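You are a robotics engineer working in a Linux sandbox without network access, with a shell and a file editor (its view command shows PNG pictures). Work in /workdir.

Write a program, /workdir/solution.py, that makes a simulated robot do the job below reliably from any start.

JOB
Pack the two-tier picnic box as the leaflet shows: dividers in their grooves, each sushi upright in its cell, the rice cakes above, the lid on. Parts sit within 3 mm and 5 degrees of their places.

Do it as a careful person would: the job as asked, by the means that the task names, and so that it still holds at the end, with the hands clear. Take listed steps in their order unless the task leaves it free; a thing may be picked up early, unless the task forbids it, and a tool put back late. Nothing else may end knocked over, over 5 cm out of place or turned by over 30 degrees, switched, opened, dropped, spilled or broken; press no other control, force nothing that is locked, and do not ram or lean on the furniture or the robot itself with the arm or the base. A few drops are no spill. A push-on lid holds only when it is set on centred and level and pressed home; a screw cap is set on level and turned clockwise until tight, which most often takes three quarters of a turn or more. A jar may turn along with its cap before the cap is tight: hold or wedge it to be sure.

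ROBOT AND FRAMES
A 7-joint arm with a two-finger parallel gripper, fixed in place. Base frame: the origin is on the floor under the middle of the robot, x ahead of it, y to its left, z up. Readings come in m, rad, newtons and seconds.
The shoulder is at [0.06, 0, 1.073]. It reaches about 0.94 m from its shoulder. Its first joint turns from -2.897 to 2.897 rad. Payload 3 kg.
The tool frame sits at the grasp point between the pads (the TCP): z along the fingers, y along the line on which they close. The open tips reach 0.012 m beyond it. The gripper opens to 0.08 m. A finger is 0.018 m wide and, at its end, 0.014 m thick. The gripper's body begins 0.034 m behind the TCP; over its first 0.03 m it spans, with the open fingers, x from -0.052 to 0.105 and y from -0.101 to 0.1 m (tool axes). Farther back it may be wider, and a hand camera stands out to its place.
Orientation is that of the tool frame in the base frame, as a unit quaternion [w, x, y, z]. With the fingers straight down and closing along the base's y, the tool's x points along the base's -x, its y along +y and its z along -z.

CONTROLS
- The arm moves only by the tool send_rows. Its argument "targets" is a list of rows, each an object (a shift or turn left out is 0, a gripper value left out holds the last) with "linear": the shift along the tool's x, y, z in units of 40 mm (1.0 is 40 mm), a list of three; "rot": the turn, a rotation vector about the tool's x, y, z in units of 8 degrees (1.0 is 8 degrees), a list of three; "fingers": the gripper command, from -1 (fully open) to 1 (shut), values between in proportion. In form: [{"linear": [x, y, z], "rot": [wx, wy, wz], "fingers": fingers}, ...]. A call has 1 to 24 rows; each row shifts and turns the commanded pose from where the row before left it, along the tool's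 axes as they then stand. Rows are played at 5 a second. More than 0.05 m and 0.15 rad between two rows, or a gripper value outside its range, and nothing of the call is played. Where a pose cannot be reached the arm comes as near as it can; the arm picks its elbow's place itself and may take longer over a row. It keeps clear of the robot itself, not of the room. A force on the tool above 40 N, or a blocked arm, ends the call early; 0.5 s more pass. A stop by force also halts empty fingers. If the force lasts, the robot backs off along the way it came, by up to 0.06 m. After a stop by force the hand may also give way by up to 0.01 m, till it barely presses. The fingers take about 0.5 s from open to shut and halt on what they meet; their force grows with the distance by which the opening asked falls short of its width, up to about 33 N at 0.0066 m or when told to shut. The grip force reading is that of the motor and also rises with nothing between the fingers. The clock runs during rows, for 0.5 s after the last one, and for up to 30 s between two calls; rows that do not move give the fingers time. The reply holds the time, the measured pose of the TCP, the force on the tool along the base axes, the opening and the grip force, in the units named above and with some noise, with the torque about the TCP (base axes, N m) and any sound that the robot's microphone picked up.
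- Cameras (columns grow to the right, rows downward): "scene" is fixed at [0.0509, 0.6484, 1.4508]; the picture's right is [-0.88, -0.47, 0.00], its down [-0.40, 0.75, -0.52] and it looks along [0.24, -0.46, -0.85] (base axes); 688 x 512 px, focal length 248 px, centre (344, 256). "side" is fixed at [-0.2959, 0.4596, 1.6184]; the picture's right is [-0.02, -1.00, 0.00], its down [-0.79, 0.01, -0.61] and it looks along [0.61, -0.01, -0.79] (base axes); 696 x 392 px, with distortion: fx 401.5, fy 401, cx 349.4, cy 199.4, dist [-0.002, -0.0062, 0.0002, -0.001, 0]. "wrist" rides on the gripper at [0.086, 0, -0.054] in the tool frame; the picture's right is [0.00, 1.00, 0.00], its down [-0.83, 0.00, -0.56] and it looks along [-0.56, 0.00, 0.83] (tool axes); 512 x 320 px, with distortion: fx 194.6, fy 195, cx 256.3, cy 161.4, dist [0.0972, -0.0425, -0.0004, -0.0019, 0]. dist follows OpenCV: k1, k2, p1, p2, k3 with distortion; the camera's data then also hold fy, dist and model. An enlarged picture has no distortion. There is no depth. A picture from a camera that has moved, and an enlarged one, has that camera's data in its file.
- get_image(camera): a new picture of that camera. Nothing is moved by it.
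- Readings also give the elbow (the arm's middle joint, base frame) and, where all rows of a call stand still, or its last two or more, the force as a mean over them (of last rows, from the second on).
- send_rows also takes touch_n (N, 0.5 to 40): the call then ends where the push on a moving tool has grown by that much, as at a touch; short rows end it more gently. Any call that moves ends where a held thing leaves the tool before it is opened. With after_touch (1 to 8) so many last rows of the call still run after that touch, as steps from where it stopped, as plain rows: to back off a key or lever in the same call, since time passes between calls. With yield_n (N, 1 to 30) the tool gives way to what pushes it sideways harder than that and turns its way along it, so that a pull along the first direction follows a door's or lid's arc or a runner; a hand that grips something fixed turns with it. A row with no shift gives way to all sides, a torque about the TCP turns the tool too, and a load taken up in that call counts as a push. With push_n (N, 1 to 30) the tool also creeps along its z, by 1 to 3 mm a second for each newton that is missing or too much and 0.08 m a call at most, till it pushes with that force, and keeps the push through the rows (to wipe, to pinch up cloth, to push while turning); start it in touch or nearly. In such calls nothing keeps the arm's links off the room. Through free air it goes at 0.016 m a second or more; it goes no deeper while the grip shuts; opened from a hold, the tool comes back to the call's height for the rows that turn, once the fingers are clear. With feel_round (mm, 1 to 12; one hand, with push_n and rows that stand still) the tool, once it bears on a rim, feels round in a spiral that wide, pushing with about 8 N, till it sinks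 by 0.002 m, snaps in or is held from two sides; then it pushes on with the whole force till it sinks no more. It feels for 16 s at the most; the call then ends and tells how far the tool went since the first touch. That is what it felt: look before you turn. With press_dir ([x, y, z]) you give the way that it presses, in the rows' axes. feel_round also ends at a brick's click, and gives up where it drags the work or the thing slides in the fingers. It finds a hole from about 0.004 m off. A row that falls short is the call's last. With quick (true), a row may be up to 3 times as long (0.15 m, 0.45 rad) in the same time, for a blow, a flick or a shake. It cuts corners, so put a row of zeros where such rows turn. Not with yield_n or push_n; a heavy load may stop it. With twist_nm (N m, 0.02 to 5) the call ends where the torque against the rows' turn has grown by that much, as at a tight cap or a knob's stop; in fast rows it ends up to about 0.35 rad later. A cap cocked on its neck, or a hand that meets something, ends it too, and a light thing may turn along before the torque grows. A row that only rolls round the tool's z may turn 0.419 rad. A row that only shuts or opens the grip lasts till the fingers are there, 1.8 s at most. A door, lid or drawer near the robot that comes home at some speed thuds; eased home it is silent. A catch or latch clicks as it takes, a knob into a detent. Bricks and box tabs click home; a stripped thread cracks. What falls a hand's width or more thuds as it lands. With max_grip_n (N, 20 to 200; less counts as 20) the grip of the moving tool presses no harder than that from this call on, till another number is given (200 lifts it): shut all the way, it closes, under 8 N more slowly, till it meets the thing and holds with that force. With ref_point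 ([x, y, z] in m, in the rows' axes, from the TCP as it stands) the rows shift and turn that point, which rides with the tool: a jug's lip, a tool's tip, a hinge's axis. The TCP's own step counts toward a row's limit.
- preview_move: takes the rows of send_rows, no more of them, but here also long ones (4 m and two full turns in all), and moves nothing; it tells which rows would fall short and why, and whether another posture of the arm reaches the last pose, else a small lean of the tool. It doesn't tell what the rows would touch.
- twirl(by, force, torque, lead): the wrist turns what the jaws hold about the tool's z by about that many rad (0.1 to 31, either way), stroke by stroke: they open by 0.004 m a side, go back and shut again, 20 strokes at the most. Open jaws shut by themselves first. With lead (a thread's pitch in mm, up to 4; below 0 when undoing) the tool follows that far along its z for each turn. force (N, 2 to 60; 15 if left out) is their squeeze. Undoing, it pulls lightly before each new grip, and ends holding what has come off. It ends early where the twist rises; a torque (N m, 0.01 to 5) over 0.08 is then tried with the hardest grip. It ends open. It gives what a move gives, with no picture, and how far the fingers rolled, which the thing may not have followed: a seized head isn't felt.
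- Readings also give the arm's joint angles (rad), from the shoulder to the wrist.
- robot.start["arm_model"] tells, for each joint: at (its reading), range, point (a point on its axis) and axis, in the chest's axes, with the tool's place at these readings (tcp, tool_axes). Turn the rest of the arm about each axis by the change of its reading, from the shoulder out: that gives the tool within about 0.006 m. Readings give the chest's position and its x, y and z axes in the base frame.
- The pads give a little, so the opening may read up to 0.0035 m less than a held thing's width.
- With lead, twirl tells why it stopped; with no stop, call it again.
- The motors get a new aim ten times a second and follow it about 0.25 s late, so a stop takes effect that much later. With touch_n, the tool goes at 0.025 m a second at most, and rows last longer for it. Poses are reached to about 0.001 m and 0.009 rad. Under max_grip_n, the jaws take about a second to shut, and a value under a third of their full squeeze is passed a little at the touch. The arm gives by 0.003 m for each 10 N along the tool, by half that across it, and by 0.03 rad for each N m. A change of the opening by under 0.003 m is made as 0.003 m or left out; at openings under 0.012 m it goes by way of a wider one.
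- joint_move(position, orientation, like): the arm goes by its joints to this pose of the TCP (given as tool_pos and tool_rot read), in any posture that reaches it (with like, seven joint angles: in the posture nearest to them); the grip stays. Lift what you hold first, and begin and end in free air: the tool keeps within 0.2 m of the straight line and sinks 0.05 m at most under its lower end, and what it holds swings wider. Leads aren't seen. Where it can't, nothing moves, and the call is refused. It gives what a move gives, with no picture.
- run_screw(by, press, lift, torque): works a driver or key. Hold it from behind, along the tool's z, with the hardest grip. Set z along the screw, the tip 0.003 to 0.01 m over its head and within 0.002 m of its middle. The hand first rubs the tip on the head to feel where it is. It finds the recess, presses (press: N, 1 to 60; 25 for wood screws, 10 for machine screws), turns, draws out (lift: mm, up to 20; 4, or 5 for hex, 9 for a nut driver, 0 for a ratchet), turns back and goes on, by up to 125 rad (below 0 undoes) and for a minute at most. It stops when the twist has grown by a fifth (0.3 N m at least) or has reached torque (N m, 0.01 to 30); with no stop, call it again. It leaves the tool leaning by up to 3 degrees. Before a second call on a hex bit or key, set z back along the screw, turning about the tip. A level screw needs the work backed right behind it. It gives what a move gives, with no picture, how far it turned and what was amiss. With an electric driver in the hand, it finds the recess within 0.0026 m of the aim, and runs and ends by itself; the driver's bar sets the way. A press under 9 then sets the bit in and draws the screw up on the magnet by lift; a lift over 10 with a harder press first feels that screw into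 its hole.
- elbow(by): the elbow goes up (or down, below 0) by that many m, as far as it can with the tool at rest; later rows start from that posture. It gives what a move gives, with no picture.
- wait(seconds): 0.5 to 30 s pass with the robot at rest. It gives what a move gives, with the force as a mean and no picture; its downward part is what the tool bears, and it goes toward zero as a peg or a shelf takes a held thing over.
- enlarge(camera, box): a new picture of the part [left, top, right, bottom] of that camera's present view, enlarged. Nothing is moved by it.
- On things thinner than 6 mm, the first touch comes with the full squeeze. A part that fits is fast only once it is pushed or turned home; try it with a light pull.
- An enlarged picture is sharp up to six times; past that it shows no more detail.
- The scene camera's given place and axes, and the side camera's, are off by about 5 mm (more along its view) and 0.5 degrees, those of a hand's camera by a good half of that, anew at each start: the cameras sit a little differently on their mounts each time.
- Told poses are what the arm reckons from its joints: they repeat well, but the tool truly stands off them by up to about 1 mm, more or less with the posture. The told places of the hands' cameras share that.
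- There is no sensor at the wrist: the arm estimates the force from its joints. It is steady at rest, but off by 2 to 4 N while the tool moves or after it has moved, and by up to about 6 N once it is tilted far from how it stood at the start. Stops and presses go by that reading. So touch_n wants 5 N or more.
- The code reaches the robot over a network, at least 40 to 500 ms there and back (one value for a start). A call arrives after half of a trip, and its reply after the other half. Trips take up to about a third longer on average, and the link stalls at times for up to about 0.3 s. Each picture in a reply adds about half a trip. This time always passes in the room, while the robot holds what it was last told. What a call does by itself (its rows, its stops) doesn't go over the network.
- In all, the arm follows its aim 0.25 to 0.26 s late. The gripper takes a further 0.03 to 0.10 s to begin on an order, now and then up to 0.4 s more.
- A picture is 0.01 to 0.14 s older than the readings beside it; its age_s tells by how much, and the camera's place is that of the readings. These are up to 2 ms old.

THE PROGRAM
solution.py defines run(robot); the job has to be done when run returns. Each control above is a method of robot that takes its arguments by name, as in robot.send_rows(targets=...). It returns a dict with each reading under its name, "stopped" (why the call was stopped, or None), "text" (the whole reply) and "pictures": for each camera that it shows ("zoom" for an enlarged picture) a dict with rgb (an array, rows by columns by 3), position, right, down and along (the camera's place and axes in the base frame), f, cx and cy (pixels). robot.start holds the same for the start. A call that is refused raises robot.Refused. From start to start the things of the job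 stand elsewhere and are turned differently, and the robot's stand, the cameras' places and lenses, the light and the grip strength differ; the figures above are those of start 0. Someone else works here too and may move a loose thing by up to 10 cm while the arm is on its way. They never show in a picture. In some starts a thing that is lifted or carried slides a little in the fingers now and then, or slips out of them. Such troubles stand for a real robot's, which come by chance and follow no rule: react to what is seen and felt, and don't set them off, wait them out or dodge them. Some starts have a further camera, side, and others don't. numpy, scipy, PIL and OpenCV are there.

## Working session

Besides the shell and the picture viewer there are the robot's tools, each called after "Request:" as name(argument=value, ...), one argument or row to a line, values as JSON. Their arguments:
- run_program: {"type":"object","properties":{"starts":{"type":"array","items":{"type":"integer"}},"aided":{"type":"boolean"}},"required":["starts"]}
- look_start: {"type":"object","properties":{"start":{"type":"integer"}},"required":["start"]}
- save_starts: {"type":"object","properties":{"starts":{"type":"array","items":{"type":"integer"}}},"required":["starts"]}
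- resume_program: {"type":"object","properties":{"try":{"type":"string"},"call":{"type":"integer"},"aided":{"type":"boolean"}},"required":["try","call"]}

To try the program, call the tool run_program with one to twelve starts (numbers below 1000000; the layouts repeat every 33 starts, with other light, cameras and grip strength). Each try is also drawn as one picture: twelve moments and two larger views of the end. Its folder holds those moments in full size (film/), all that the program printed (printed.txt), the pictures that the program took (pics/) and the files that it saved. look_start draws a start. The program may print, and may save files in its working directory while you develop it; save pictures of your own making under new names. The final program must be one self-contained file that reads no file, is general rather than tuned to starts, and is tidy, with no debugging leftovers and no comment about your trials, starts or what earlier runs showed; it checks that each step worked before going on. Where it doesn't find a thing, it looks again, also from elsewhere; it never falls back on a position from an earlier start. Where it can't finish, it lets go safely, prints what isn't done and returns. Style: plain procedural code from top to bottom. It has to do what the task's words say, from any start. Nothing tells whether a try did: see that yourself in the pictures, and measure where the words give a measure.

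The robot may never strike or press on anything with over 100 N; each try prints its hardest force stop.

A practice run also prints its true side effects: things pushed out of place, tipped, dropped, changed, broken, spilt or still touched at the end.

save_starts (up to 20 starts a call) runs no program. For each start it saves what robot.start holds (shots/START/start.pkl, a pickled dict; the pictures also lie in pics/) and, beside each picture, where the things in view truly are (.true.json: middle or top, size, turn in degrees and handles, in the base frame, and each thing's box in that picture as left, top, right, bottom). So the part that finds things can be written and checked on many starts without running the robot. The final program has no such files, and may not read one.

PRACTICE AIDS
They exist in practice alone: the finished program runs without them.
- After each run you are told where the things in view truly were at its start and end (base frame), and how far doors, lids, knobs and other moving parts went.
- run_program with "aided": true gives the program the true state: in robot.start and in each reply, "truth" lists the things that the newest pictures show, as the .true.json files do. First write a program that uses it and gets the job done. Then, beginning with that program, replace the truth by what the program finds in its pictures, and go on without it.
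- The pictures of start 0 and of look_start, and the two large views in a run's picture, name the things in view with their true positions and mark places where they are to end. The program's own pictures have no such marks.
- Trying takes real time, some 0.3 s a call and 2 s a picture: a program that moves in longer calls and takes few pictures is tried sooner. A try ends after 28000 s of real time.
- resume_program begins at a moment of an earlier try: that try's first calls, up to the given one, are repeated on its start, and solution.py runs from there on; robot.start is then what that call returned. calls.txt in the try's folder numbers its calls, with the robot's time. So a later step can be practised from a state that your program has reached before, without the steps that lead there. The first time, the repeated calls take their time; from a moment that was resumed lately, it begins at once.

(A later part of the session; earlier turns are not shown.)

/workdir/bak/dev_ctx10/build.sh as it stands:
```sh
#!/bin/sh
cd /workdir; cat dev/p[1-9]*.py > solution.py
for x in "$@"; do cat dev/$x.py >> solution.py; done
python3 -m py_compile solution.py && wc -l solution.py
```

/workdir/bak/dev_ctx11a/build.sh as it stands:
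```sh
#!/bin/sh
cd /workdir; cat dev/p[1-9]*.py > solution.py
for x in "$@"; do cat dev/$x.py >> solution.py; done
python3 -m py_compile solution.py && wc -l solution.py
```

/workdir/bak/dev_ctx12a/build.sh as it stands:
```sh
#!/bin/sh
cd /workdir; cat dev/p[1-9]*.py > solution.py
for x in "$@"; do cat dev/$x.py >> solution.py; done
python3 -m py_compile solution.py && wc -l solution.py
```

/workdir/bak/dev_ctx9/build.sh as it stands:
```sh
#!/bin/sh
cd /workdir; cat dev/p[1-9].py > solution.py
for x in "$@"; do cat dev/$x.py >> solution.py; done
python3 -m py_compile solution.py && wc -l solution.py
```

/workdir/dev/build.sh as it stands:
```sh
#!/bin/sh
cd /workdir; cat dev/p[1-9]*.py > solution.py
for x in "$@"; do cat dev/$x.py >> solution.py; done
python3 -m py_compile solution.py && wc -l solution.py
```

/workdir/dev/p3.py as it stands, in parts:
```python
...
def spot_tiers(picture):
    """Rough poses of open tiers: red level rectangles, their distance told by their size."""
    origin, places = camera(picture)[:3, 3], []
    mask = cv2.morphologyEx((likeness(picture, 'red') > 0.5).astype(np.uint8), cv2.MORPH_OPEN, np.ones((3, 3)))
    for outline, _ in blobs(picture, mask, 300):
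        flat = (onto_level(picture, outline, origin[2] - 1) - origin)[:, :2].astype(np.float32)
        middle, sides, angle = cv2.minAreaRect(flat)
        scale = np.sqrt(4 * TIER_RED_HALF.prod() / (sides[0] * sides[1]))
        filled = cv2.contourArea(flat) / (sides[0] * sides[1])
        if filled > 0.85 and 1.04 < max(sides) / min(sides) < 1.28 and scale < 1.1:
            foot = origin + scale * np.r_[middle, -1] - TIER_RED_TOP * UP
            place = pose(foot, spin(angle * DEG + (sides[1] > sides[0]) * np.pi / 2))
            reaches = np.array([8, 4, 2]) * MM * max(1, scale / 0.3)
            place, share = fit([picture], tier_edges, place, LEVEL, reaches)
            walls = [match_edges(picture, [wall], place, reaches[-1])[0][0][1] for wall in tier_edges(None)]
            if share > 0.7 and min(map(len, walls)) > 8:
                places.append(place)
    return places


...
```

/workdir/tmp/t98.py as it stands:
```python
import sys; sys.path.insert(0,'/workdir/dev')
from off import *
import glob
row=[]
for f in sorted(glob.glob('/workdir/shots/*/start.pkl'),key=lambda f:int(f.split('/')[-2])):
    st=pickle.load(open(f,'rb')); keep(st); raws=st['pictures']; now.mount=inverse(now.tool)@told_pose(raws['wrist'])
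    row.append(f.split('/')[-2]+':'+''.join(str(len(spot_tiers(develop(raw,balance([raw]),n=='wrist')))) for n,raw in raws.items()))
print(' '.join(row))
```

```bash
cd /workdir; python3 tmp/t97.py | grep '\*'; for r in 174 175 180; do grep -h -B1 "inspect ->" runs/052_start$r/log.txt | grep -v '^--' | sed -n 9,30p | cut -c20-150; echo; done
```

```text
051_start149 *1:73/0.08 1:8/0.38 0:9/0.95 0:7/0.98
  fit inspect tuna share 0.96 d[-1.1 -0.5  0. ] r[-1.   2.4  0. ] ERR[-0.9  0.1  0.5] tilt0
 inspect -> [ 0.1 -0.4 -0. ] y44.9 t0.0 share 0.96 (0.1s)
  fit inspect tuna share 0.98 d[ 0.3 -0.3  0. ] r[-0.7 -0.8  0. ] ERR[ 1.  -0.6  0.5] tilt0
 inspect -> [0.1 1.5 0. ] y45.1 t0.0 share 0.98 (0.1s)
  fit inspect salmon share 0.86 d[-0.5 -2.5  0. ] r[-5.7  1.1  0. ] ERR[-0.7 -0.6  0.4] tilt0
 inspect -> [ 1.4 -0.4  0. ] y44.9 t0.0 share 0.86 (0.1s)
  fit inspect salmon share 0.82 d[ 0.2  0.8 -0. ] r[ 2.  -0.4  0. ] ERR[0.2 1.2 0.5] tilt0
 inspect -> [-0.7  0.   0. ] y44.9 t0.0 share 0.82 (0.1s)
   fit inspect plum share 0.91 d[-0.6  0.1 -0. ] r[0. 0. 0.] 
  inspect -> [ 0.1  0.1 -0. ] y45.0 t0.0 share 0.91 (0.1s)
   fit inspect cucumber share 1.00 d[ 0.9 -1.  -0. ] r[-0. -0. -0.] ERR[0.2 0.4 1.2] tilt0
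  inspect -> [ 0.8  0.5 -0. ] y44.8 t0.0 share 1.00 (0.1s)
   fit inspect cucumber share 1.00 d[-0.   1.4 -0. ] r[0. 0. 0.] ERR[0.2 0.5 1.2] tilt0
  inspect -> [ 0.5  1.  -0. ] y45.1 t0.0 share 1.00 (0.1s)
   fit inspect egg share 0.89 d[-1.1 -1.3  0. ] r[-2.8  2.2  0. ] ERR[-0.6 -0.5  0.4] tilt0
  inspect -> [0.2 1.  0. ] y45.1 t0.0 share 0.89 (0.1s)
   fit inspect egg share 0.86 d[0.4 0.6 0. ] r[ 1.4 -0.9  0. ] ERR[ 0.1 -0.1  0.5] tilt0
  inspect -> [-0.8  0.4  0. ] y44.9 t0.0 share 0.86 (0.1s)
   fit inspect upper share 0.99 d[ 1.3 -0.  -0.6] r[-0.1 -0.3  0.1] ERR[-0.  -0.5 -0.3] tilt0 dyaw0.1
  inspect -> [ 1.3 -0.  -0.6] y0.1 t0.3 share 0.99 (0.2s)
   fit inspect plain share 0.89 d[ 1.1 -0.3  1.4] r[-0.3 -0.1  0.3] ERR[0.8 0.6 1.5] tilt0 dyaw0.3
  inspect -> [ 1.1 -0.3  1.4] y0.3 t0.3 share 0.89 (0.2s)

  fit inspect tuna share 1.00 d[-0.7 -0.3  0. ] r[-0.6  1.7  0. ] ERR[-0.2  0.6  0.1] tilt0
 inspect -> [-0.4  0.1  0. ] y46.5 t0.0 share 1.00 (0.1s)
  fit inspect tuna share 0.94 d[ 0.3 -0.4 -0. ] r[-0.8 -0.8  0. ] ERR[1.  0.1 0.1] tilt0
 inspect -> [1.  0.5 0. ] y46.6 t0.0 share 0.94 (0.1s)
  fit inspect salmon share 0.88 d[-0.6 -2.6 -0. ] r[-5.2  1.3 -0. ] ERR[-0.4 -0.4 -0. ] tilt0
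 inspect -> [-0.5 -0.2  0. ] y46.4 t0.0 share 0.88 (0.1s)
  fit inspect salmon share 0.91 d[-0.1  0.5  0. ] r[ 1.3  0.  -0. ] ERR[0.8 0.5 0.1] tilt0
 inspect -> [-0.1  0.4  0. ] y46.5 t0.0 share 0.91 (0.1s)
   fit inspect plum share 0.89 d[-0.3  0.7 -0. ] r[0. 0. 0.] 
  inspect -> [-0.5  0.4 -0. ] y46.6 t0.0 share 0.89 (0.1s)
   fit inspect cucumber share 1.00 d[ 0.8 -0.2 -0. ] r[-0. -0.  0.] ERR[0.5 0.5 0.8] tilt0
  inspect -> [ 1. -0. -0.] y46.4 t0.0 share 1.00 (0.1s)
   fit inspect cucumber share 1.00 d[-0.2  0.9 -0. ] r[0. 0. 0.] ERR[-0.1  0.4  0.8] tilt0
  inspect -> [-0.1  0.5 -0. ] y46.5 t0.0 share 1.00 (0.1s)
   fit inspect egg share 0.89 d[-1.3 -2.   0. ] r[-4.   2.5 -0. ] ERR[-0.4 -0.7  0. ] tilt0
  inspect -> [0.6 0.6 0. ] y46.6 t0.0 share 0.89 (0.1s)
   fit inspect egg share 0.91 d[0.3 0.4 0. ] r[ 1.1 -0.7 -0. ] ERR[0.8 0.2 0.1] tilt0
  inspect -> [-0.7 -0.3  0. ] y46.5 t0.0 share 0.91 (0.1s)
   fit inspect upper share 1.00 d[-0.  -0.  -0.7] r[0.1 0.  0. ] ERR[ 0.1 -0.1 -0.7] tilt0 dyaw-0.4
  inspect -> [-0.  -0.  -0.7] y0.0 t0.1 share 1.00 (0.2s)
   fit inspect plain share 0.89 d[ 0.4  0.1 -0.3] r[-0.3 -0.3  0.3] ERR[-0.2 -0.1 -0.6] tilt0 dyaw-0.2
  inspect -> [ 0.4  0.1 -0.3] y0.3 t0.4 share 0.89 (0.2s)

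  fit inspect tuna share 1.00 d[-1.8 -0.9  0. ] r[-1.9  3.9  0. ] ERR[-0.1 -0.3  0.2] tilt0
 inspect -> [0.3 0.3 0. ] y45.3 t0.0 share 1.00 (0.1s)
  fit inspect tuna share 0.91 d[-0.  -0.6  0. ] r[-1.2  0.   0. ] ERR[-0.4 -0.6  0.2] tilt0
 inspect -> [-0.3 -0.7  0. ] y45.1 t0.0 share 0.91 (0.1s)
  fit inspect salmon share 0.82 d[-0.9 -2.2 -0. ] r[-4.7  1.9 -0. ] ERR[-0.4 -0.8  0.1] tilt0
 inspect -> [ 0.1 -0.   0. ] y45.2 t0.0 share 0.82 (0.1s)
  fit inspect salmon share 0.82 d[0.2 0.4 0. ] r[ 1.  -0.5 -0. ] ERR[0.4 0.9 0.2] tilt0
 inspect -> [-1.5  0.3  0. ] y45.1 t0.0 share 0.82 (0.1s)
  fit inspect plum share 0.93 d[ 0.2  0.6 -0. ] r[0. 0. 0.] 
 inspect -> [-0.2  0.  -0. ] y45.2 t0.0 share 0.93 (0.1s)
   fit inspect cucumber share 1.00 d[ 0.5 -0.2 -0. ] r[-0. -0. -0.] ERR[-0.3 -0.3  0.9] tilt0
  inspect -> [ 1.2  0.9 -0. ] y45.2 t0.0 share 1.00 (0.1s)
   fit inspect cucumber share 1.00 d[-0.4  0.2 -0. ] r[0. 0. 0.] ERR[ 0.1 -0.8  0.9] tilt0
  inspect -> [-0.4 -0.2 -0. ] y45.1 t0.0 share 1.00 (0.1s)
   fit inspect egg share 0.86 d[ 0.3 -1.2  0. ] r[-2.4 -0.6  0. ] ERR[ 0.8 -0.3  0.2] tilt0
  inspect -> [0.1 0.7 0. ] y45.2 t0.0 share 0.86 (0.1s)
   fit inspect egg share 0.88 d[0.3 0.2 0. ] r[ 0.4 -0.6  0. ] ERR[-0.2  0.3  0.2] tilt0
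  inspect -> [0.  0.8 0. ] y45.3 t0.0 share 0.88 (0.1s)
   fit inspect upper share 1.00 d[ 0.2 -0.3 -0.3] r[-0.4 -0.2  0.1] ERR[-0.2  0.2 -0.2] tilt0 dyaw-0.1
  inspect -> [ 0.2 -0.3 -0.3] y0.1 t0.4 share 1.00 (0.2s)
   fit inspect plain share 0.84 d[ 0.8 -0.5  1. ] r[-0.  -0.2  0. ] ERR[ 0.9 -0.2  0.9] tilt0 dyaw-0.1
  inspect -> [ 0.8 -0.5  1. ] y0.0 t0.2 share 0.84 (0.2s)
```

View /workdir/tmp/m.png

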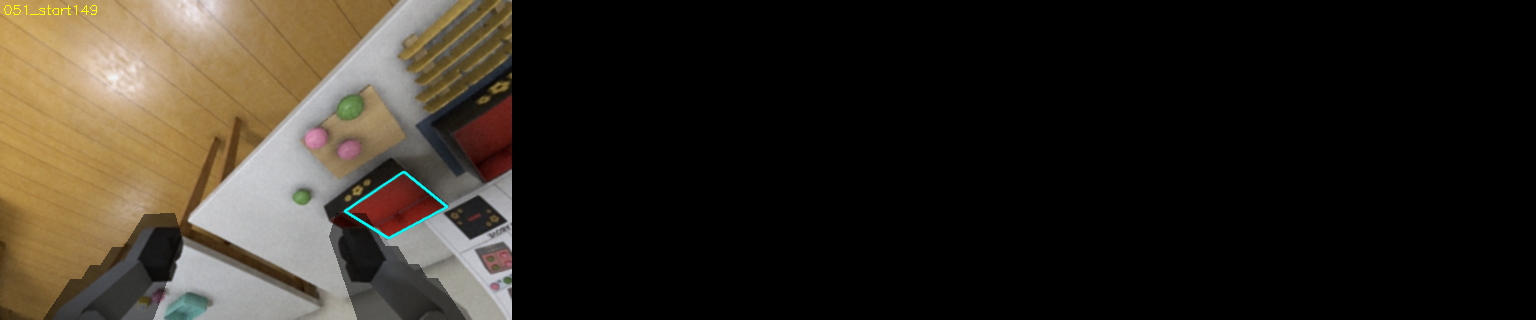

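```bash
cd /workdir; sed -i 's/min(map(len, walls)) > 8/min(map(len, walls)) > 11/' dev/p3.py; python3 tmp/t98.py; python3 tmp/t97.py 2>/dev/null| awk '{a=0;b=0;c=0; for(i=2;i<=NF;i++){if($i~/^0/)a++; if($i~/^1/)b++; if($i~/^\*/)c++}; printf "%s:%d,%d,%d ",substr($1,10),a,b,c}'; echo; grep -c "drop_held .*[a-z]$" runs/0[2-5]*/log.txt | grep -v ":0" | sed 's/runs\///; s/\/log.txt//' | tr '\n' ' '; echo; grep -H "drop_held [a-z]*$" runs/05*/log.txt; ls runs | cut -c1-3 | uniq -c | tr '\n' ' '
```

```text
0:202 1:202 2:212 3:212 4:212 5:222 6:212 7:111 8:212 9:222 10:210 11:222 12:212 13:220 14:212 15:112 16:222 17:212 18:222 19:212
105:1,5,0 118:2,1,0 133:2,2,0 134:2,1,0 135:2,1,0 136:2,2,0 137:2,2,0 139:2,2,0 140:2,1,0 141:2,2,0 142:2,2,0 99:2,1,0 143:4,1,0 144:2,1,0 145:2,3,0 146:2,3,0 147:2,1,0 148:4,1,0 149:2,1,0 150:2,3,0 151:2,1,0 165:2,1,0 168:2,2,0 171:4,1,0 146:2,3,0 149:2,1,0 171:4,1,0 172:2,2,0 173:4,1,0 174:2,2,0 175:3,2,0 176:3,1,0 177:2,1,0 178:2,2,0 179:2,3,0 180:2,1,0 
038_start1:6 038_start13:14 038_start4:6 038_start45:12 038_start9:18 039_start66:2 039_start76:2 039_start77:8 039_start85:2 041_start66:2 041_start67:8 041_start68:2 041_start72:6 041_start75:2 041_start77:6 041_start81:4 041_start84:6 044_start101:4 044_start118:2 048_start0:2 048_start14:2 048_start19:4 048_start2:4 049_start0:2 049_start14:2 050_start118:2 
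runs/050_start118/log.txt:[ 852.1 c583 p168]    drop_held pink
      1 030       1 031       1 032       1 033       1 034       1 035       2 036       2 037       5 038      12 039       2 040      12 041       4 042       4 043      12 044       1 045       1 046       3 047       4 048       2 049      12 050      12 051      12 052 
```

```bash
cd /workdir; cat dev/p1.py; sed -n 122,205p dev/p3.py; cat dev/p4.py
```

```text
"""Packs the two-tier picnic box in the order of its leaflet, guided by the wrist camera."""
from dataclasses import dataclass
from itertools import combinations, islice, product
from types import SimpleNamespace

import cv2
import numpy as np
from scipy.ndimage import binary_closing, gaussian_filter, gaussian_filter1d, label, map_coordinates, minimum_filter1d
from scipy.signal import find_peaks
from scipy.spatial.transform import Rotation

MM = 0.001
DEG = np.pi / 180
UP = np.array([0.0, 0.0, 1.0])

# The arm and the hand.
DOWN = np.diag([-1.0, 1.0, -1.0])
WRIST_BACK, WRIST_ASIDE, WRIST_RADIUS = 0.207, 0.088, 0.068
WRIST_NEAR, WRIST_FAR = 0.225, 0.711
TWIST_MIN, TWIST_MAX = -102 * DEG, 192 * DEG
FULL_OPENING = 0.08

# What is known of the robot and the table at present.
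now = SimpleNamespace()


class Trouble(Exception):
    """A step has not worked."""


class Stuck(Exception):
    """The job cannot be finished."""


# ---------------------------------------------------------------- geometry

def turn(vector):
    return Rotation.from_rotvec(vector).as_matrix()


def turn_vector(matrix):
    return Rotation.from_matrix(matrix).as_rotvec()


def spin(angle):
    c, s = np.cos(angle), np.sin(angle)
    return np.array([[c, -s, 0.0], [s, c, 0.0], [0.0, 0.0, 1.0]])


def unit(vector):
    return vector / np.maximum(np.linalg.norm(vector, axis=-1, keepdims=True), 1e-12)


def length(vector):
    return float(np.linalg.norm(vector))


def bearing(vector):
    return float(np.arctan2(vector[1], vector[0]))


def wrap(angle, period=2 * np.pi):
    return (angle + period / 2) % period - period / 2


def angle_between(a, b):
    return float(np.arctan2(length(np.cross(a, b)), np.dot(a, b)))


def shortest_turn(a, b):
    """The turn vector that takes the direction a to the direction b."""
    return unit(np.cross(a, b) + [1e-12, 0, 0]) * angle_between(a, b)


def pose(position, rotation):
    matrix = np.eye(4)
    matrix[:3, :3], matrix[:3, 3] = rotation, position
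    return matrix


def apply(matrix, points):
    return np.asarray(points, float) @ matrix[:3, :3].T + matrix[:3, 3]


def inverse(matrix):
    return pose(-matrix[:3, :3].T @ matrix[:3, 3], matrix[:3, :3].T)


def raised(matrix, height):
    return pose(matrix[:3, 3] + height * UP, matrix[:3, :3])


def nudged(matrix, change):
    """A pose shifted and turned along its own axes by six numbers."""
    return matrix @ pose(change[:3], turn(change[3:6]))


def hand(heading, lean=0.0):
    """Fingers down, the camera looking toward heading; a lean points the fingers that way too."""
    return spin(heading) @ DOWN @ turn([0.0, -lean, 0.0])


# ---------------------------------------------------------------- moving the arm

def keep(reply):
    """Note the readings of a reply and return why its call was stopped, if it was."""
    w, x, y, z = reply['tool_rot']
    now.tool = pose(reply['tool_pos'], Rotation.from_quat([x, y, z, w]).as_matrix())
    now.opening, now.squeeze = reply['opening'], reply['gripper_force']
    now.force, now.joints = np.array(reply['ft_force']), np.array(reply['joint angles'])
    return reply['stopped']


def hand_boxes(opening):
    """The hand as boxes (low and high corner), mirrored in the tool's y; the first four are a finger."""
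    gap = opening / 2 / MM
    return np.array([
        [[-9, gap, -6], [9, gap + 14, 12]],
        [[-10.5, gap, -13], [10.5, gap + 17.5, -6]],
        [[-10.5, gap, -18], [10.5, gap + 21, -13]],
        [[-10.5, gap, -34], [10.5, gap + 24.5, -18]],
        [[-32, -102, -105], [32, 102, -34]],
        [[-53, -18, -100], [0, 18, -48]],
        [[0, -17, -80], [106, 17, -35]],
        [[-50, -50, -270], [50, 50, -100]]]) * MM


def wrist_state(tools):
    """For tool poses: the wrist's distance from the shoulder, the hand's twist, and the wrist's place."""
    x, z = tools[..., :3, 0], tools[..., :3, 2]
    out = tools[..., :3, 3] - WRIST_BACK * z - now.shoulder
    aside = unit(out - z * np.sum(out * z, -1, keepdims=True))
    twist = np.arctan2(np.sum(np.cross(aside, x) * z, -1), -np.sum(aside * x, -1))
    middle = (TWIST_MIN + TWIST_MAX) / 2
    wrist = out - WRIST_ASIDE * aside
    return np.linalg.norm(wrist, axis=-1), middle + wrap(twist - middle), now.shoulder + wrist


def within_reach(tool):
    """The pose, moved toward or away from the robot as far as the arm needs."""
    tool = tool.copy()
    for _ in range(4):
        distance = wrist_state(tool)[0]
        excess = distance - np.clip(distance, WRIST_NEAR, WRIST_FAR)
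        tool[:2, 3] -= 1.05 * excess * unit((tool[:3, 3] - now.shoulder)[:2])
    return tool


def line(start, end, step=0.045):
    """Poses from start to end, a row apart; the hand turns the way that its last joint allows."""
    tilts, headings = [], []
    for tool in (start, end):
        tilts.append(shortest_turn(-UP, tool[:3, 2]))
        heading = bearing(-turn(-tilts[-1]) @ tool[:3, 0])
        nearly = bearing(tool[:3, 3] - now.shoulder) + wrist_state(tool)[1]
        headings.append(nearly + wrap(heading - nearly))
    swing = abs(headings[1] - headings[0]) + length(tilts[1] - tilts[0])
    count = max(1, int(np.ceil(max(length(end[:3, 3] - start[:3, 3]) / step, swing / 0.14))))
    shares = np.arange(1, count + 1) / count
    if count > 1:
        shares = np.r_[0.4 / count, 0.4 / count + shares * (1 - 0.8 / count), 1.0]
    return [pose(start[:3, 3] + s * (end[:3, 3] - start[:3, 3]),
                 turn(tilts[0] + s * (tilts[1] - tilts[0]))
                 @ hand(headings[0] + s * (headings[1] - headings[0]))) for s in shares]


def finger_command(opening):
    return float(np.clip(1 - 2 * opening / FULL_OPENING, -1, 1))


def follow(tools, opening=None, **options):
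    """Send the tool through these poses. Returns why it stopped early, or None."""
    rows, last = [], now.tool
    for tool in tools:
        change = inverse(last) @ tool
        shift, swing = change[:3, 3], turn_vector(change[:3, :3])
        parts = max(1, int(np.ceil(max(length(shift) / 0.049, length(swing) / 0.148))))
        for done in range(parts):
            along = turn(-swing * done / parts) @ shift / parts
            rows.append({'linear': (along / 0.04).tolist(), 'rot': (swing / parts / (8 * DEG)).tolist()})
        last = tool
    if opening is not None:
        rows[0]['fingers'] = finger_command(opening)
    for first in range(0, len(rows), 24):
        stopped = keep(now.robot.send_rows(targets=rows[first:first + 24], **options))
        if stopped:
            return stopped
    return None


def miss(tool):
    """How far the tool is from a pose, in m and in rad."""
    change = inverse(now.tool) @ tool
    return length(change[:3, 3]), length(turn_vector(change[:3, :3]))


def settle(tool, near=0.5 * MM, square=0.5 * DEG, tries=3):
    """Correct what the joints' friction leaves of a move."""
    for _ in range(tries):
        distance, angle = miss(tool)
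        if distance < near and angle < square:
            break
        stopped = follow(line(now.tool, tool, 0.02))
        if stopped:
            return stopped
    return None


def set_opening(opening):
    return keep(now.robot.send_rows(targets=[{'fingers': finger_command(opening)}]))
    for outline in cv2.findContours(groups, cv2.RETR_EXTERNAL, cv2.CHAIN_APPROX_NONE)[0]:
        inside = cv2.drawContours(np.zeros_like(groups), [outline], 0, 1, -1) > 0
        area, sides = inside.sum() * step ** 2, np.array(cv2.minAreaRect(outline)[1]) * step
        if area > 0.002 and 0.13 < sides.max() < 0.28:
            across = np.gradient(cv2.GaussianBlur(gold, (0, 0), 1))
            stripes = (across[0] + 1j * across[1])[inside] ** 2
            merit = abs(stripes.sum())
            if merit > 0.4 * np.abs(stripes).sum() and (best is None or merit > best[0]):
                best = merit, pose([*grid[inside].mean(0), now.table + RACK_FLOOR], spin(np.angle(stripes.sum()) / 2 + np.pi / 2))
    return best


def yellow_at(picture, place, x, y, z):
    """How yellow a picture is at points given in a pose's frame."""
    points = apply(place, np.stack(np.broadcast_arrays(x, y, z), -1))
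    return sample(likeness(picture, 'yellowness'), project(picture, points)[0])


def spot_dividers(picture, rack):
    """The dividers that stand side by side around this pose, as (kind, pose); their notches tell them apart."""
    steps, found = np.arange(-120, 121) * MM, []
    tops = yellow_at(picture, rack, steps, steps[:, None], DIVIDER_HEIGHT)
    across = gaussian_filter1d(np.median(tops[:, 70:-70], 1), 1.5)
    for row in find_peaks(across, distance=18, prominence=0.3 * np.ptp(across))[0]:
        along = tops[row - 1:row + 2].max(0)
        golden = label(binary_closing(along > 0.6 * np.median(along[70:-70]), np.ones(9)))[0]
        strip, options = steps[golden == golden[len(steps) // 2]], []
        for (kind, size), end in product(DIVIDER_LENGTH.items(), (0, -1)):
            start = nudged(rack, [strip[end] + (0.5 + end) * size, steps[row], 0, 0, 0, 0])
            place, share = fit([picture], divider_model(kind), start, [10 * MM, 10 * MM, 0, 0, 0, 5 * DEG],
                               np.array([5, 3, 1.5]) * MM)
            if share > 0.55 and np.ptp(strip) > size - 10 * MM:
                marks = 0.3 if kind == 'plain' else notches(picture, place, kind)
                options.append((marks + share / 2 - 5 * abs(apply(inverse(rack), place[:3, 3])[0]), kind, place))
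        if options:
            found.append(max(options, key=lambda option: option[0])[1:])
    return found


def notches(picture, place, kind):
    """From 0 to about 1: how plainly a divider's side shows the notches that one of this kind has."""
    along, height = (SHORT_GROOVE, DIVIDER_HEIGHT - 5 * MM) if kind == 'long' else (LONG_GROOVE, 5 * MM)
    face = np.sign(apply(inverse(place), camera(picture)[:3, 3])[1]) * DIVIDER_THICKNESS / 2
    shade = yellow_at(picture, place, np.array([-1, 1]) * (along + np.arange(-9, 10)[:, None] * MM), face, height)
    return 1 - np.mean(shade[5:-5].min(0) / np.maximum(np.median(shade, 0), 0.05))


def spot_leaflet(pictures):
    """Points all over the leaflet, from the print that several pictures share; or None."""
    finder, marks, points = cv2.SIFT_create(contrastThreshold=0.02), [], []
    for picture in pictures:
        grey = np.clip(picture.rgb.mean(2) * 150, 0, 255).astype(np.uint8)
        keys, looks = finder.detectAndCompute(grey, picture.open_view)
        if len(keys) > 2:
            marks.append((camera(picture)[:3, 3], rays(picture, [key.pt for key in keys]), looks))
    for (a, ways_a, looks_a), (b, ways_b, looks_b) in combinations(marks, 2):
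        for first, second in cv2.BFMatcher().knnMatch(looks_a, looks_b, k=2):
            way_a, way_b = ways_a[first.queryIdx], ways_b[first.trainIdx]
            if first.distance < 0.85 * second.distance and way_a @ way_b < 0.99:
                s, t = np.linalg.lstsq(np.column_stack([way_a, -way_b]), b - a, rcond=None)[0]
                point = a + s * way_a
                if length(point - b - t * way_b) < 3 * MM and 0.1 < s < 0.7 and 0.02 < point[2] - now.table < 0.3:
                    points.append(point)
    points, best, chance = np.array(points), [], np.random.default_rng(0)
    for _ in range(600 if len(points) > 10 else 0):
        a, b, c = points[chance.choice(len(points), 3, replace=False)]
        normal = unit(np.cross(b - a, c - a))
        near = points[np.abs((points - a) @ normal) < 3 * MM]
        if 0.2 < abs(normal[2]) < 0.75 and len(near) > len(best):
            best = near
    if len(best) < 12:
        return None
    middle = best.mean(0)
    normal = np.linalg.svd(best - middle)[2][2]
    across = unit(np.cross(UP, normal))
    upward = unit(UP - normal * normal[2])
    foot = middle - upward * (middle[2] - now.table) / upward[2]
    seen = np.clip((best - foot) @ across, -LEAFLET_SIZE[0], LEAFLET_SIZE[0])
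    sides = min(seen.max() - LEAFLET_SIZE[0], seen.min()), max(seen.min() + LEAFLET_SIZE[0], seen.max())
    u, v = np.meshgrid(np.arange(*sides, 8 * MM), np.arange(0, LEAFLET_SIZE[1] + 12 * MM, 8 * MM))
    return foot + u.reshape(-1, 1) * across + v.reshape(-1, 1) * upward


# ---------------------------------------------------------------- the food

# Each kind: the colour that shows from above, the radius of that patch, and the shape.
FOOD = {
    'tuna': ('tuna', 15.5 * MM, 'dome'), 'salmon': ('salmon', 15.5 * MM, 'dome'), 'egg': ('egg', 15.5 * MM, 'dome'),
    'cucumber': ('green', 8.5 * MM, 'roll'), 'plum': ('plum', 9.2 * MM, 'roll'),
    'pink': ('pink', 20 * MM, 'cake'), 'green': ('green', 20 * MM, 'cake'),
}

# Each shape: its profile as (height, radius) in mm, and the height at which its colour begins.
SHAPES = {
    'dome': ([(0, 10), (4.2, 15.4), (11, 16.3), (13.6, 16.7), (16, 17), (19.5, 16), (22.5, 14.1), (25.3, 10.9),
              (27.2, 7.2), (28.2, 3)], 13.6),
    'roll': ([(0, 16), (1, 17), (26.6, 17), (27.6, 16)], 27.6),
    'cake': ([(0, 16), (6, 20), (13, 22.3), (16.7, 21.2), (26.8, 14.5), (29.2, 9.3), (30, 1)], 13),
}
ROLL_RICE = 15.4 * MM
DOME_COLOURS = {'tuna': ('blueness', 'paleness'), 'salmon': ('yellowness', 'paleness'), 'egg': ('yellowness', 'blueness')}
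FOOD_MIDDLE = 14 * MM * UP
BODIES = {shape: np.vstack([circle(r * MM, z * MM)[0] for z, r in profile]) for shape, (profile, _) in SHAPES.items()}


def tint(kind, boxed):
    """The colour that tells a piece of food from the table, or from the red box."""
    return 'crimson' if boxed and kind == 'tuna' else FOOD[kind][0]


def food_model(kind, boxed=False):
    """The edges of a piece of food; against the dark box, those of its white part too."""
    colour, (_, radius, shape) = tint(kind, boxed), FOOD[kind]
    profile, waist = np.array(SHAPES[shape][0]) * MM, SHAPES[shape][1] * MM

    def edges(eye):
        outline = silhouette(BODIES[shape], eye, 'darkness' if shape == 'roll' else colour)
        heights, above, below = outline[0][:, 2], unit(eye - profile[-1, 0] * UP)[2], -unit(eye)[2]
        if shape == 'roll':
            face = [circle(radius, waist, colour), circle(ROLL_RICE, waist, 'white')] if above > 0.2 else []
            return face + [part(outline, ((heights > 3 * MM) | (above < 0.4)) & ((heights < waist - 3 * MM) | (above < 0)))]
        belt = circle(np.interp(waist, *profile.T), waist, colour, 50)
        facing = np.sum(unit(belt[0] * [1, 1, 0]) * unit(eye - belt[0]), 1) > 0.08
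        found = [part(outline, heights > waist + 0.3 * MM), part(belt, facing)]
        if shape == 'dome' and above > 0.3 or shape == 'cake' and below > 0.2:
            points, tangents, _ = circle(*profile[-1 if shape == 'dome' else 0, ::-1], count=20)
            found.append((points, -tangents, colour))
        if boxed:
            found.append(part((*outline[:2], 'paleness'), heights < waist - MM))
        return found

    return edges


def packed_model(kind):
    """The model of an upright piece of food as it shows against the red tier and its golden dividers."""
    colour, radius, shape = FOOD[kind]
    top, dot = np.array(SHAPES[shape][0][-1]) * MM
    if shape == 'roll':
        return lambda eye: [circle(radius, top, colour), circle(ROLL_RICE, top, 'white')]
    if shape == 'cake':
        return lambda eye: [silhouette(BODIES[shape], eye, 'paleness', 1.5 * MM)]
    flesh, garnish = DOME_COLOURS[kind]
    return lambda eye: [silhouette(BODIES[shape], eye, flesh, 5 * MM), circle(dot, top, garnish, 30)]


def squashed_model(kind, width):
    """The model of a piece of food that is squeezed to this width along its y axis."""
    scale, edges = np.array([1, min(1, width / np.ptp(BODIES[FOOD[kind][2]][:, 1])), 1]), food_model(kind)
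    return lambda eye: [(points * scale, unit(ways * scale), colour) for points, ways, colour in edges(eye / scale)]


def spot_food(picture):
    """Round patches of the foods' colours and sizes, as (kind, rough middle, merit)."""
    origin, found = camera(picture)[:3, 3], []
    ring = circle(1.0, 0.0, count=20)[0]
    for kind, (colour, radius, shape) in FOOD.items():
        match = likeness(picture, colour)
        mask = np.zeros_like(picture.open_view)
        cv2.drawContours(mask, [outline for outline, _ in blobs(picture, match > 0.5, 8)], -1, 1, -1)
        depth = cv2.distanceTransform(mask, cv2.DIST_L2, 5)
        rows, columns = np.nonzero((depth >= cv2.dilate(depth, np.ones((7, 7)))) & (depth > 1.5))
        if not len(rows):
            continue
        height = now.table + (31 if shape == 'roll' else 23) * MM
        for middle, room in zip(onto_level(picture, np.c_[columns, rows], height), depth[rows, columns]):
            way = middle - origin
            if not 0.4 < room * project(picture, middle)[1] / picture.focal[0] / radius < 1.6 or length(way) > 0.55:
                continue
            around = ring if shape == 'roll' else ring @ turn(shortest_turn(UP, -way)).T

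            def share(image, *sizes):
                spots = project(picture, middle + radius * np.vstack([around * size for size in sizes]))[0]
                shown = sample(picture.open_view, spots) > 0
                return sample(image, spots)[shown].mean() if shown.mean() > 0.6 else np.nan

            for _ in range(3):
                points = middle + radius * np.vstack([around * size for size in (0.7, 1.0, 1.2)])
                weights = sample(match, project(picture, points)[0]) + 1e-3
                middle = onto_level(picture, project(picture, weights @ points / weights.sum())[0], height)[0]
            merit = share(match, 0.45, 0.7) - share(match, 1.4, 1.6)
            if shape == 'roll':
                merit *= min(1, 2 * share(likeness(picture, 'white'), 1.4))
            elif kind in ('egg', 'tuna'):
                merit -= max(0, share(likeness(picture, 'black'), 1.2, 1.4) - 0.5)
            if merit > 0.5:
                found.append((kind, middle, merit))
    found.sort(key=lambda item: -item[2])
    return [item for i, item in enumerate(found)
            if all(length((item[1] - other[1])[:2]) > 22 * MM for other in found[:i])]


def overlap(pictures, kind, place, boxed):
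    """From 0 to 1: how well the colours that a piece of food would show agree with those in the pictures."""
    colour, (_, radius, shape) = tint(kind, boxed), FOOD[kind]
    body, waist, both, either = BODIES[shape], SHAPES[shape][1] * MM, 0, 1
    for picture in pictures:
        eye, (expected, near) = apply(inverse(place), camera(picture)[:3, 3]), np.zeros((2, *picture.open_view.shape), np.uint8)
        lower, upper = body[body[:, 2] <= waist], body[body[:, 2] >= waist]
        if shape == 'roll':
            layers = [(body, 2)] + [(upper, 0), (circle(radius, waist)[0], 1)] * int(eye[2] > waist)
        else:
            layers = [(lower, 2), (upper, 1)][::1 if eye[2] > waist else -1]
            layers += [(body[body[:, 2] == 0], 1)] * int(shape == 'cake' and eye[2] < 0)
        for points, value in layers:
            cover(picture, apply(place, points), expected, value)
        cover(picture, apply(place, 1.25 * (body - FOOD_MIDDLE) + FOOD_MIDDLE), near, 1)
        expected *= picture.open_view
        seen = (likeness(picture, colour) > 0.5) & (near & picture.open_view > 0)
        plain = likeness(picture, 'wrap' if shape == 'roll' else 'rice')[expected == 2]
        both += np.sum(seen & (expected == 1)) + 0.25 * plain.sum()
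        either += np.sum(seen | (expected == 1)) + 0.25 * plain.size
    return both / either


def fit_food(kind, pictures, middle, boxed):
    """The pose of a piece of food near this point, however it lies, and how well it matches."""
    model, results = food_model(kind, boxed=boxed), []

    def attempt(middle, tilt, spread, bonus):
        start = pose(middle - turn(tilt) @ FOOD_MIDDLE, turn(tilt))
        place, share = fit(pictures, model, start, [20 * MM] * 3 + [spread] * 2 + [0], np.array([9, 6, 3, 2, 1]) * MM)
        merit = share ** 0.3 * overlap(pictures, kind, place, boxed) ** 0.7
        results.append((merit * (1 if boxed else min(1, share / 0.55)) + bonus, place))

    attempt(middle, np.zeros(3), 0, 0.035)
    for tilt, count in ((0, 1), (35, 5), (80, 6), (125, 6), (165, 3)):
        merit, place = max(results, key=lambda result: result[0])
        if merit > 0.9 and tilt:
            break
        for heading in np.arange(count) * 2 * np.pi / count:
            attempt(apply(place, FOOD_MIDDLE) if merit > 0.5 else middle, spin(heading)[:, 0] * tilt * DEG, 40 * DEG, 0.0)
    return max(results, key=lambda result: result[0])[::-1]
```

```bash
cd /workdir; dev/build.sh; cat > dev/lint.py <<'E'
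import ast,re,collections
src=open('/workdir/solution.py').read(); t=ast.parse(src)
loads=collections.Counter(n.id for n in ast.walk(t) if isinstance(n,ast.Name) and isinstance(n.ctx,ast.Load))
top=[]
for n in t.body:
    if isinstance(n,(ast.FunctionDef,ast.ClassDef)): top.append(n.name)
    elif isinstance(n,ast.Assign): top+=[x.id for g in n.targets for x in ast.walk(g) if isinstance(x,ast.Name)]
    elif isinstance(n,(ast.Import,ast.ImportFrom)): top+=[(a.asname or a.name) for a in n.names]
print('unused',[x for x in top if not loads[x]]); print('dups',[x for x,c in collections.Counter(top).items() if c>1])
import builtins
for f in t.body:
    if isinstance(f,ast.FunctionDef):
        st={n.id for n in ast.walk(f) if isinstance(n,ast.Name) and isinstance(n.ctx,ast.Store)}|{a.arg for n in ast.walk(f) if isinstance(n,ast.arguments) for a in n.args+([n.vararg] if n.vararg else [])+([n.kwarg] if n.kwarg else [])}|{n.name for n in ast.walk(f) if isinstance(n,(ast.FunctionDef,ast.ExceptHandler)) and n is not f and n.name}
        ld={n.id for n in ast.walk(f) if isinstance(n,ast.Name) and isinstance(n.ctx,ast.Load)}
        u=st-ld-{'_'}; und=ld-st-set(top)-set(dir(builtins)); sh=st&set(top)
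        if u or und or sh: print(f.name,'unused',u,'undefined',und,'shadows',sh)
attrs=collections.Counter((n.attr,type(n.ctx).__name__) for n in ast.walk(t) if isinstance(n,ast.Attribute) and isinstance(n.value,ast.Name) and n.value.id=='now')
print('now never read',[a for a,c in attrs if c=='Store' and (a,'Load') not in attrs])
for i,l in enumerate(src.split('\n')):
    if len(l)>120: print(i+1,len(l),l)
E
python3 dev/lint.py
```

```text
2468 solution.py
unused ['run']
dups []
trace unused set() undefined set() shadows {'rise'}
fit unused set() undefined set() shadows {'model'}
tier_edges unused {'eye'} undefined set() shadows set()
spot_rack unused set() undefined set() shadows {'across'}
spot_dividers unused set() undefined set() shadows {'across'}
spot_leaflet unused set() undefined set() shadows {'across'}
food_model unused set() undefined set() shadows {'facing'}
spot_food unused set() undefined set() shadows {'around'}
fit_food unused set() undefined set() shadows {'tilt', 'model'}
around unused set() undefined set() shadows {'centre'}
route unused set() undefined set() shadows {'rise'}
over_box unused set() undefined set() shadows {'part'}
match_end unused {'eye'} undefined set() shadows set()
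now never read ['force']
576 124             if sample(likeness(picture, 'black'), project(picture, apply(start, circle(0.05, LID_TOP)[0]))[0]).mean() > 0.4:
577 123                 tries = [fit([picture], lid_edges, nudged(start, [0, 0, 0, 0, 0, twist * DEG]), LEVEL * [1, 1, 0, 1, 1, 1],
611 130                 best = merit, pose([*grid[inside].mean(0), now.table + RACK_FLOOR], spin(np.angle(stripes.sum()) / 2 + np.pi / 2))
703 122 DOME_COLOURS = {'tuna': ('blueness', 'paleness'), 'salmon': ('yellowness', 'paleness'), 'egg': ('yellowness', 'blueness')}
723 124             return face + [part(outline, ((heights > 3 * MM) | (above < 0.4)) & ((heights < waist - 3 * MM) | (above < 0)))]
800 128         eye, (expected, near) = apply(inverse(place), camera(picture)[:3, 3]), np.zeros((2, *picture.open_view.shape), np.uint8)
834 122             attempt(apply(place, FOOD_MIDDLE) if merit > 0.5 else middle, spin(heading)[:, 0] * tilt * DEG, 40 * DEG, 0.0)
938 125     gaps = [np.maximum(boxes[:, :1, axis] - along, along - boxes[:, 1:, axis]) for axis, along in enumerate(points.T.copy())]
1071 123             cost += 3 * max(0, 1 - aside.min(initial=1) / (18 * MM)) + 6 * behind_box(point, apply(tool, now.mount[:3, 3]))
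1330 129         pictures = views_of(thing, 0.2, 1, 18 * DEG, across(thing), 10 * MM) if kind in DIVIDER_LENGTH else views_of(thing, 0.25)
1346 121     view = SimpleNamespace(**{**vars(now.lens), 'told': tool @ now.mount, 'open_view': np.ones_like(now.lens.open_view)})
1552 131     place, share = best(turned_about_middle(kind, start, np.array([*angles, 0]) * DEG) for start, angles in product(starts, tilts))
1607 122                 travel(viewpoint(point, 0.1 + reach * 0.8, slant * DEG, earlier=pictures, but=stack(thing)), FULL_OPENING)
1710 127                 yield grip_at(cost + extra + abs(roll) / 20 + 4 / depth, [along, 0, height], [0, 0, 12], rotation, (20, 0, 12))
1815 125     end, half = np.array([side * DIVIDER_LENGTH[now.held.kind] / 2, 0, DIVIDER_HEIGHT - 2 * MM]), side * np.array([0, MM, 0])
1895 125         place = fit([*pictures, last], edges, place, [5 * MM] * 3 + [0] * 3 if thing.kind in FOOD else FLAT / 4, FINE[1:])[0]
2149 127     tools = np.array([half @ pose([along, -21 * MM, 1.3 * MM - lowest(pose([0, 0, 0], rotation), hand_boxes(0)[:1])], rotation)
2208 124     tools = np.array([half @ slant @ twin @ now.grip for half, twin in product(lid_halves(lid), likenesses(now.held.kind))])
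2341 123             thing.checked = max(length(shift), proud) < ((2.1 + 0.4 * attempt) * MM if thing.kind in BOX else GROOVE_DOUBT)
2384 130     placed, close = landed(thing), min(length((point - centre(things('lower')[0]))[:2]) for point in (last, centre(thing))) < 0.17
```

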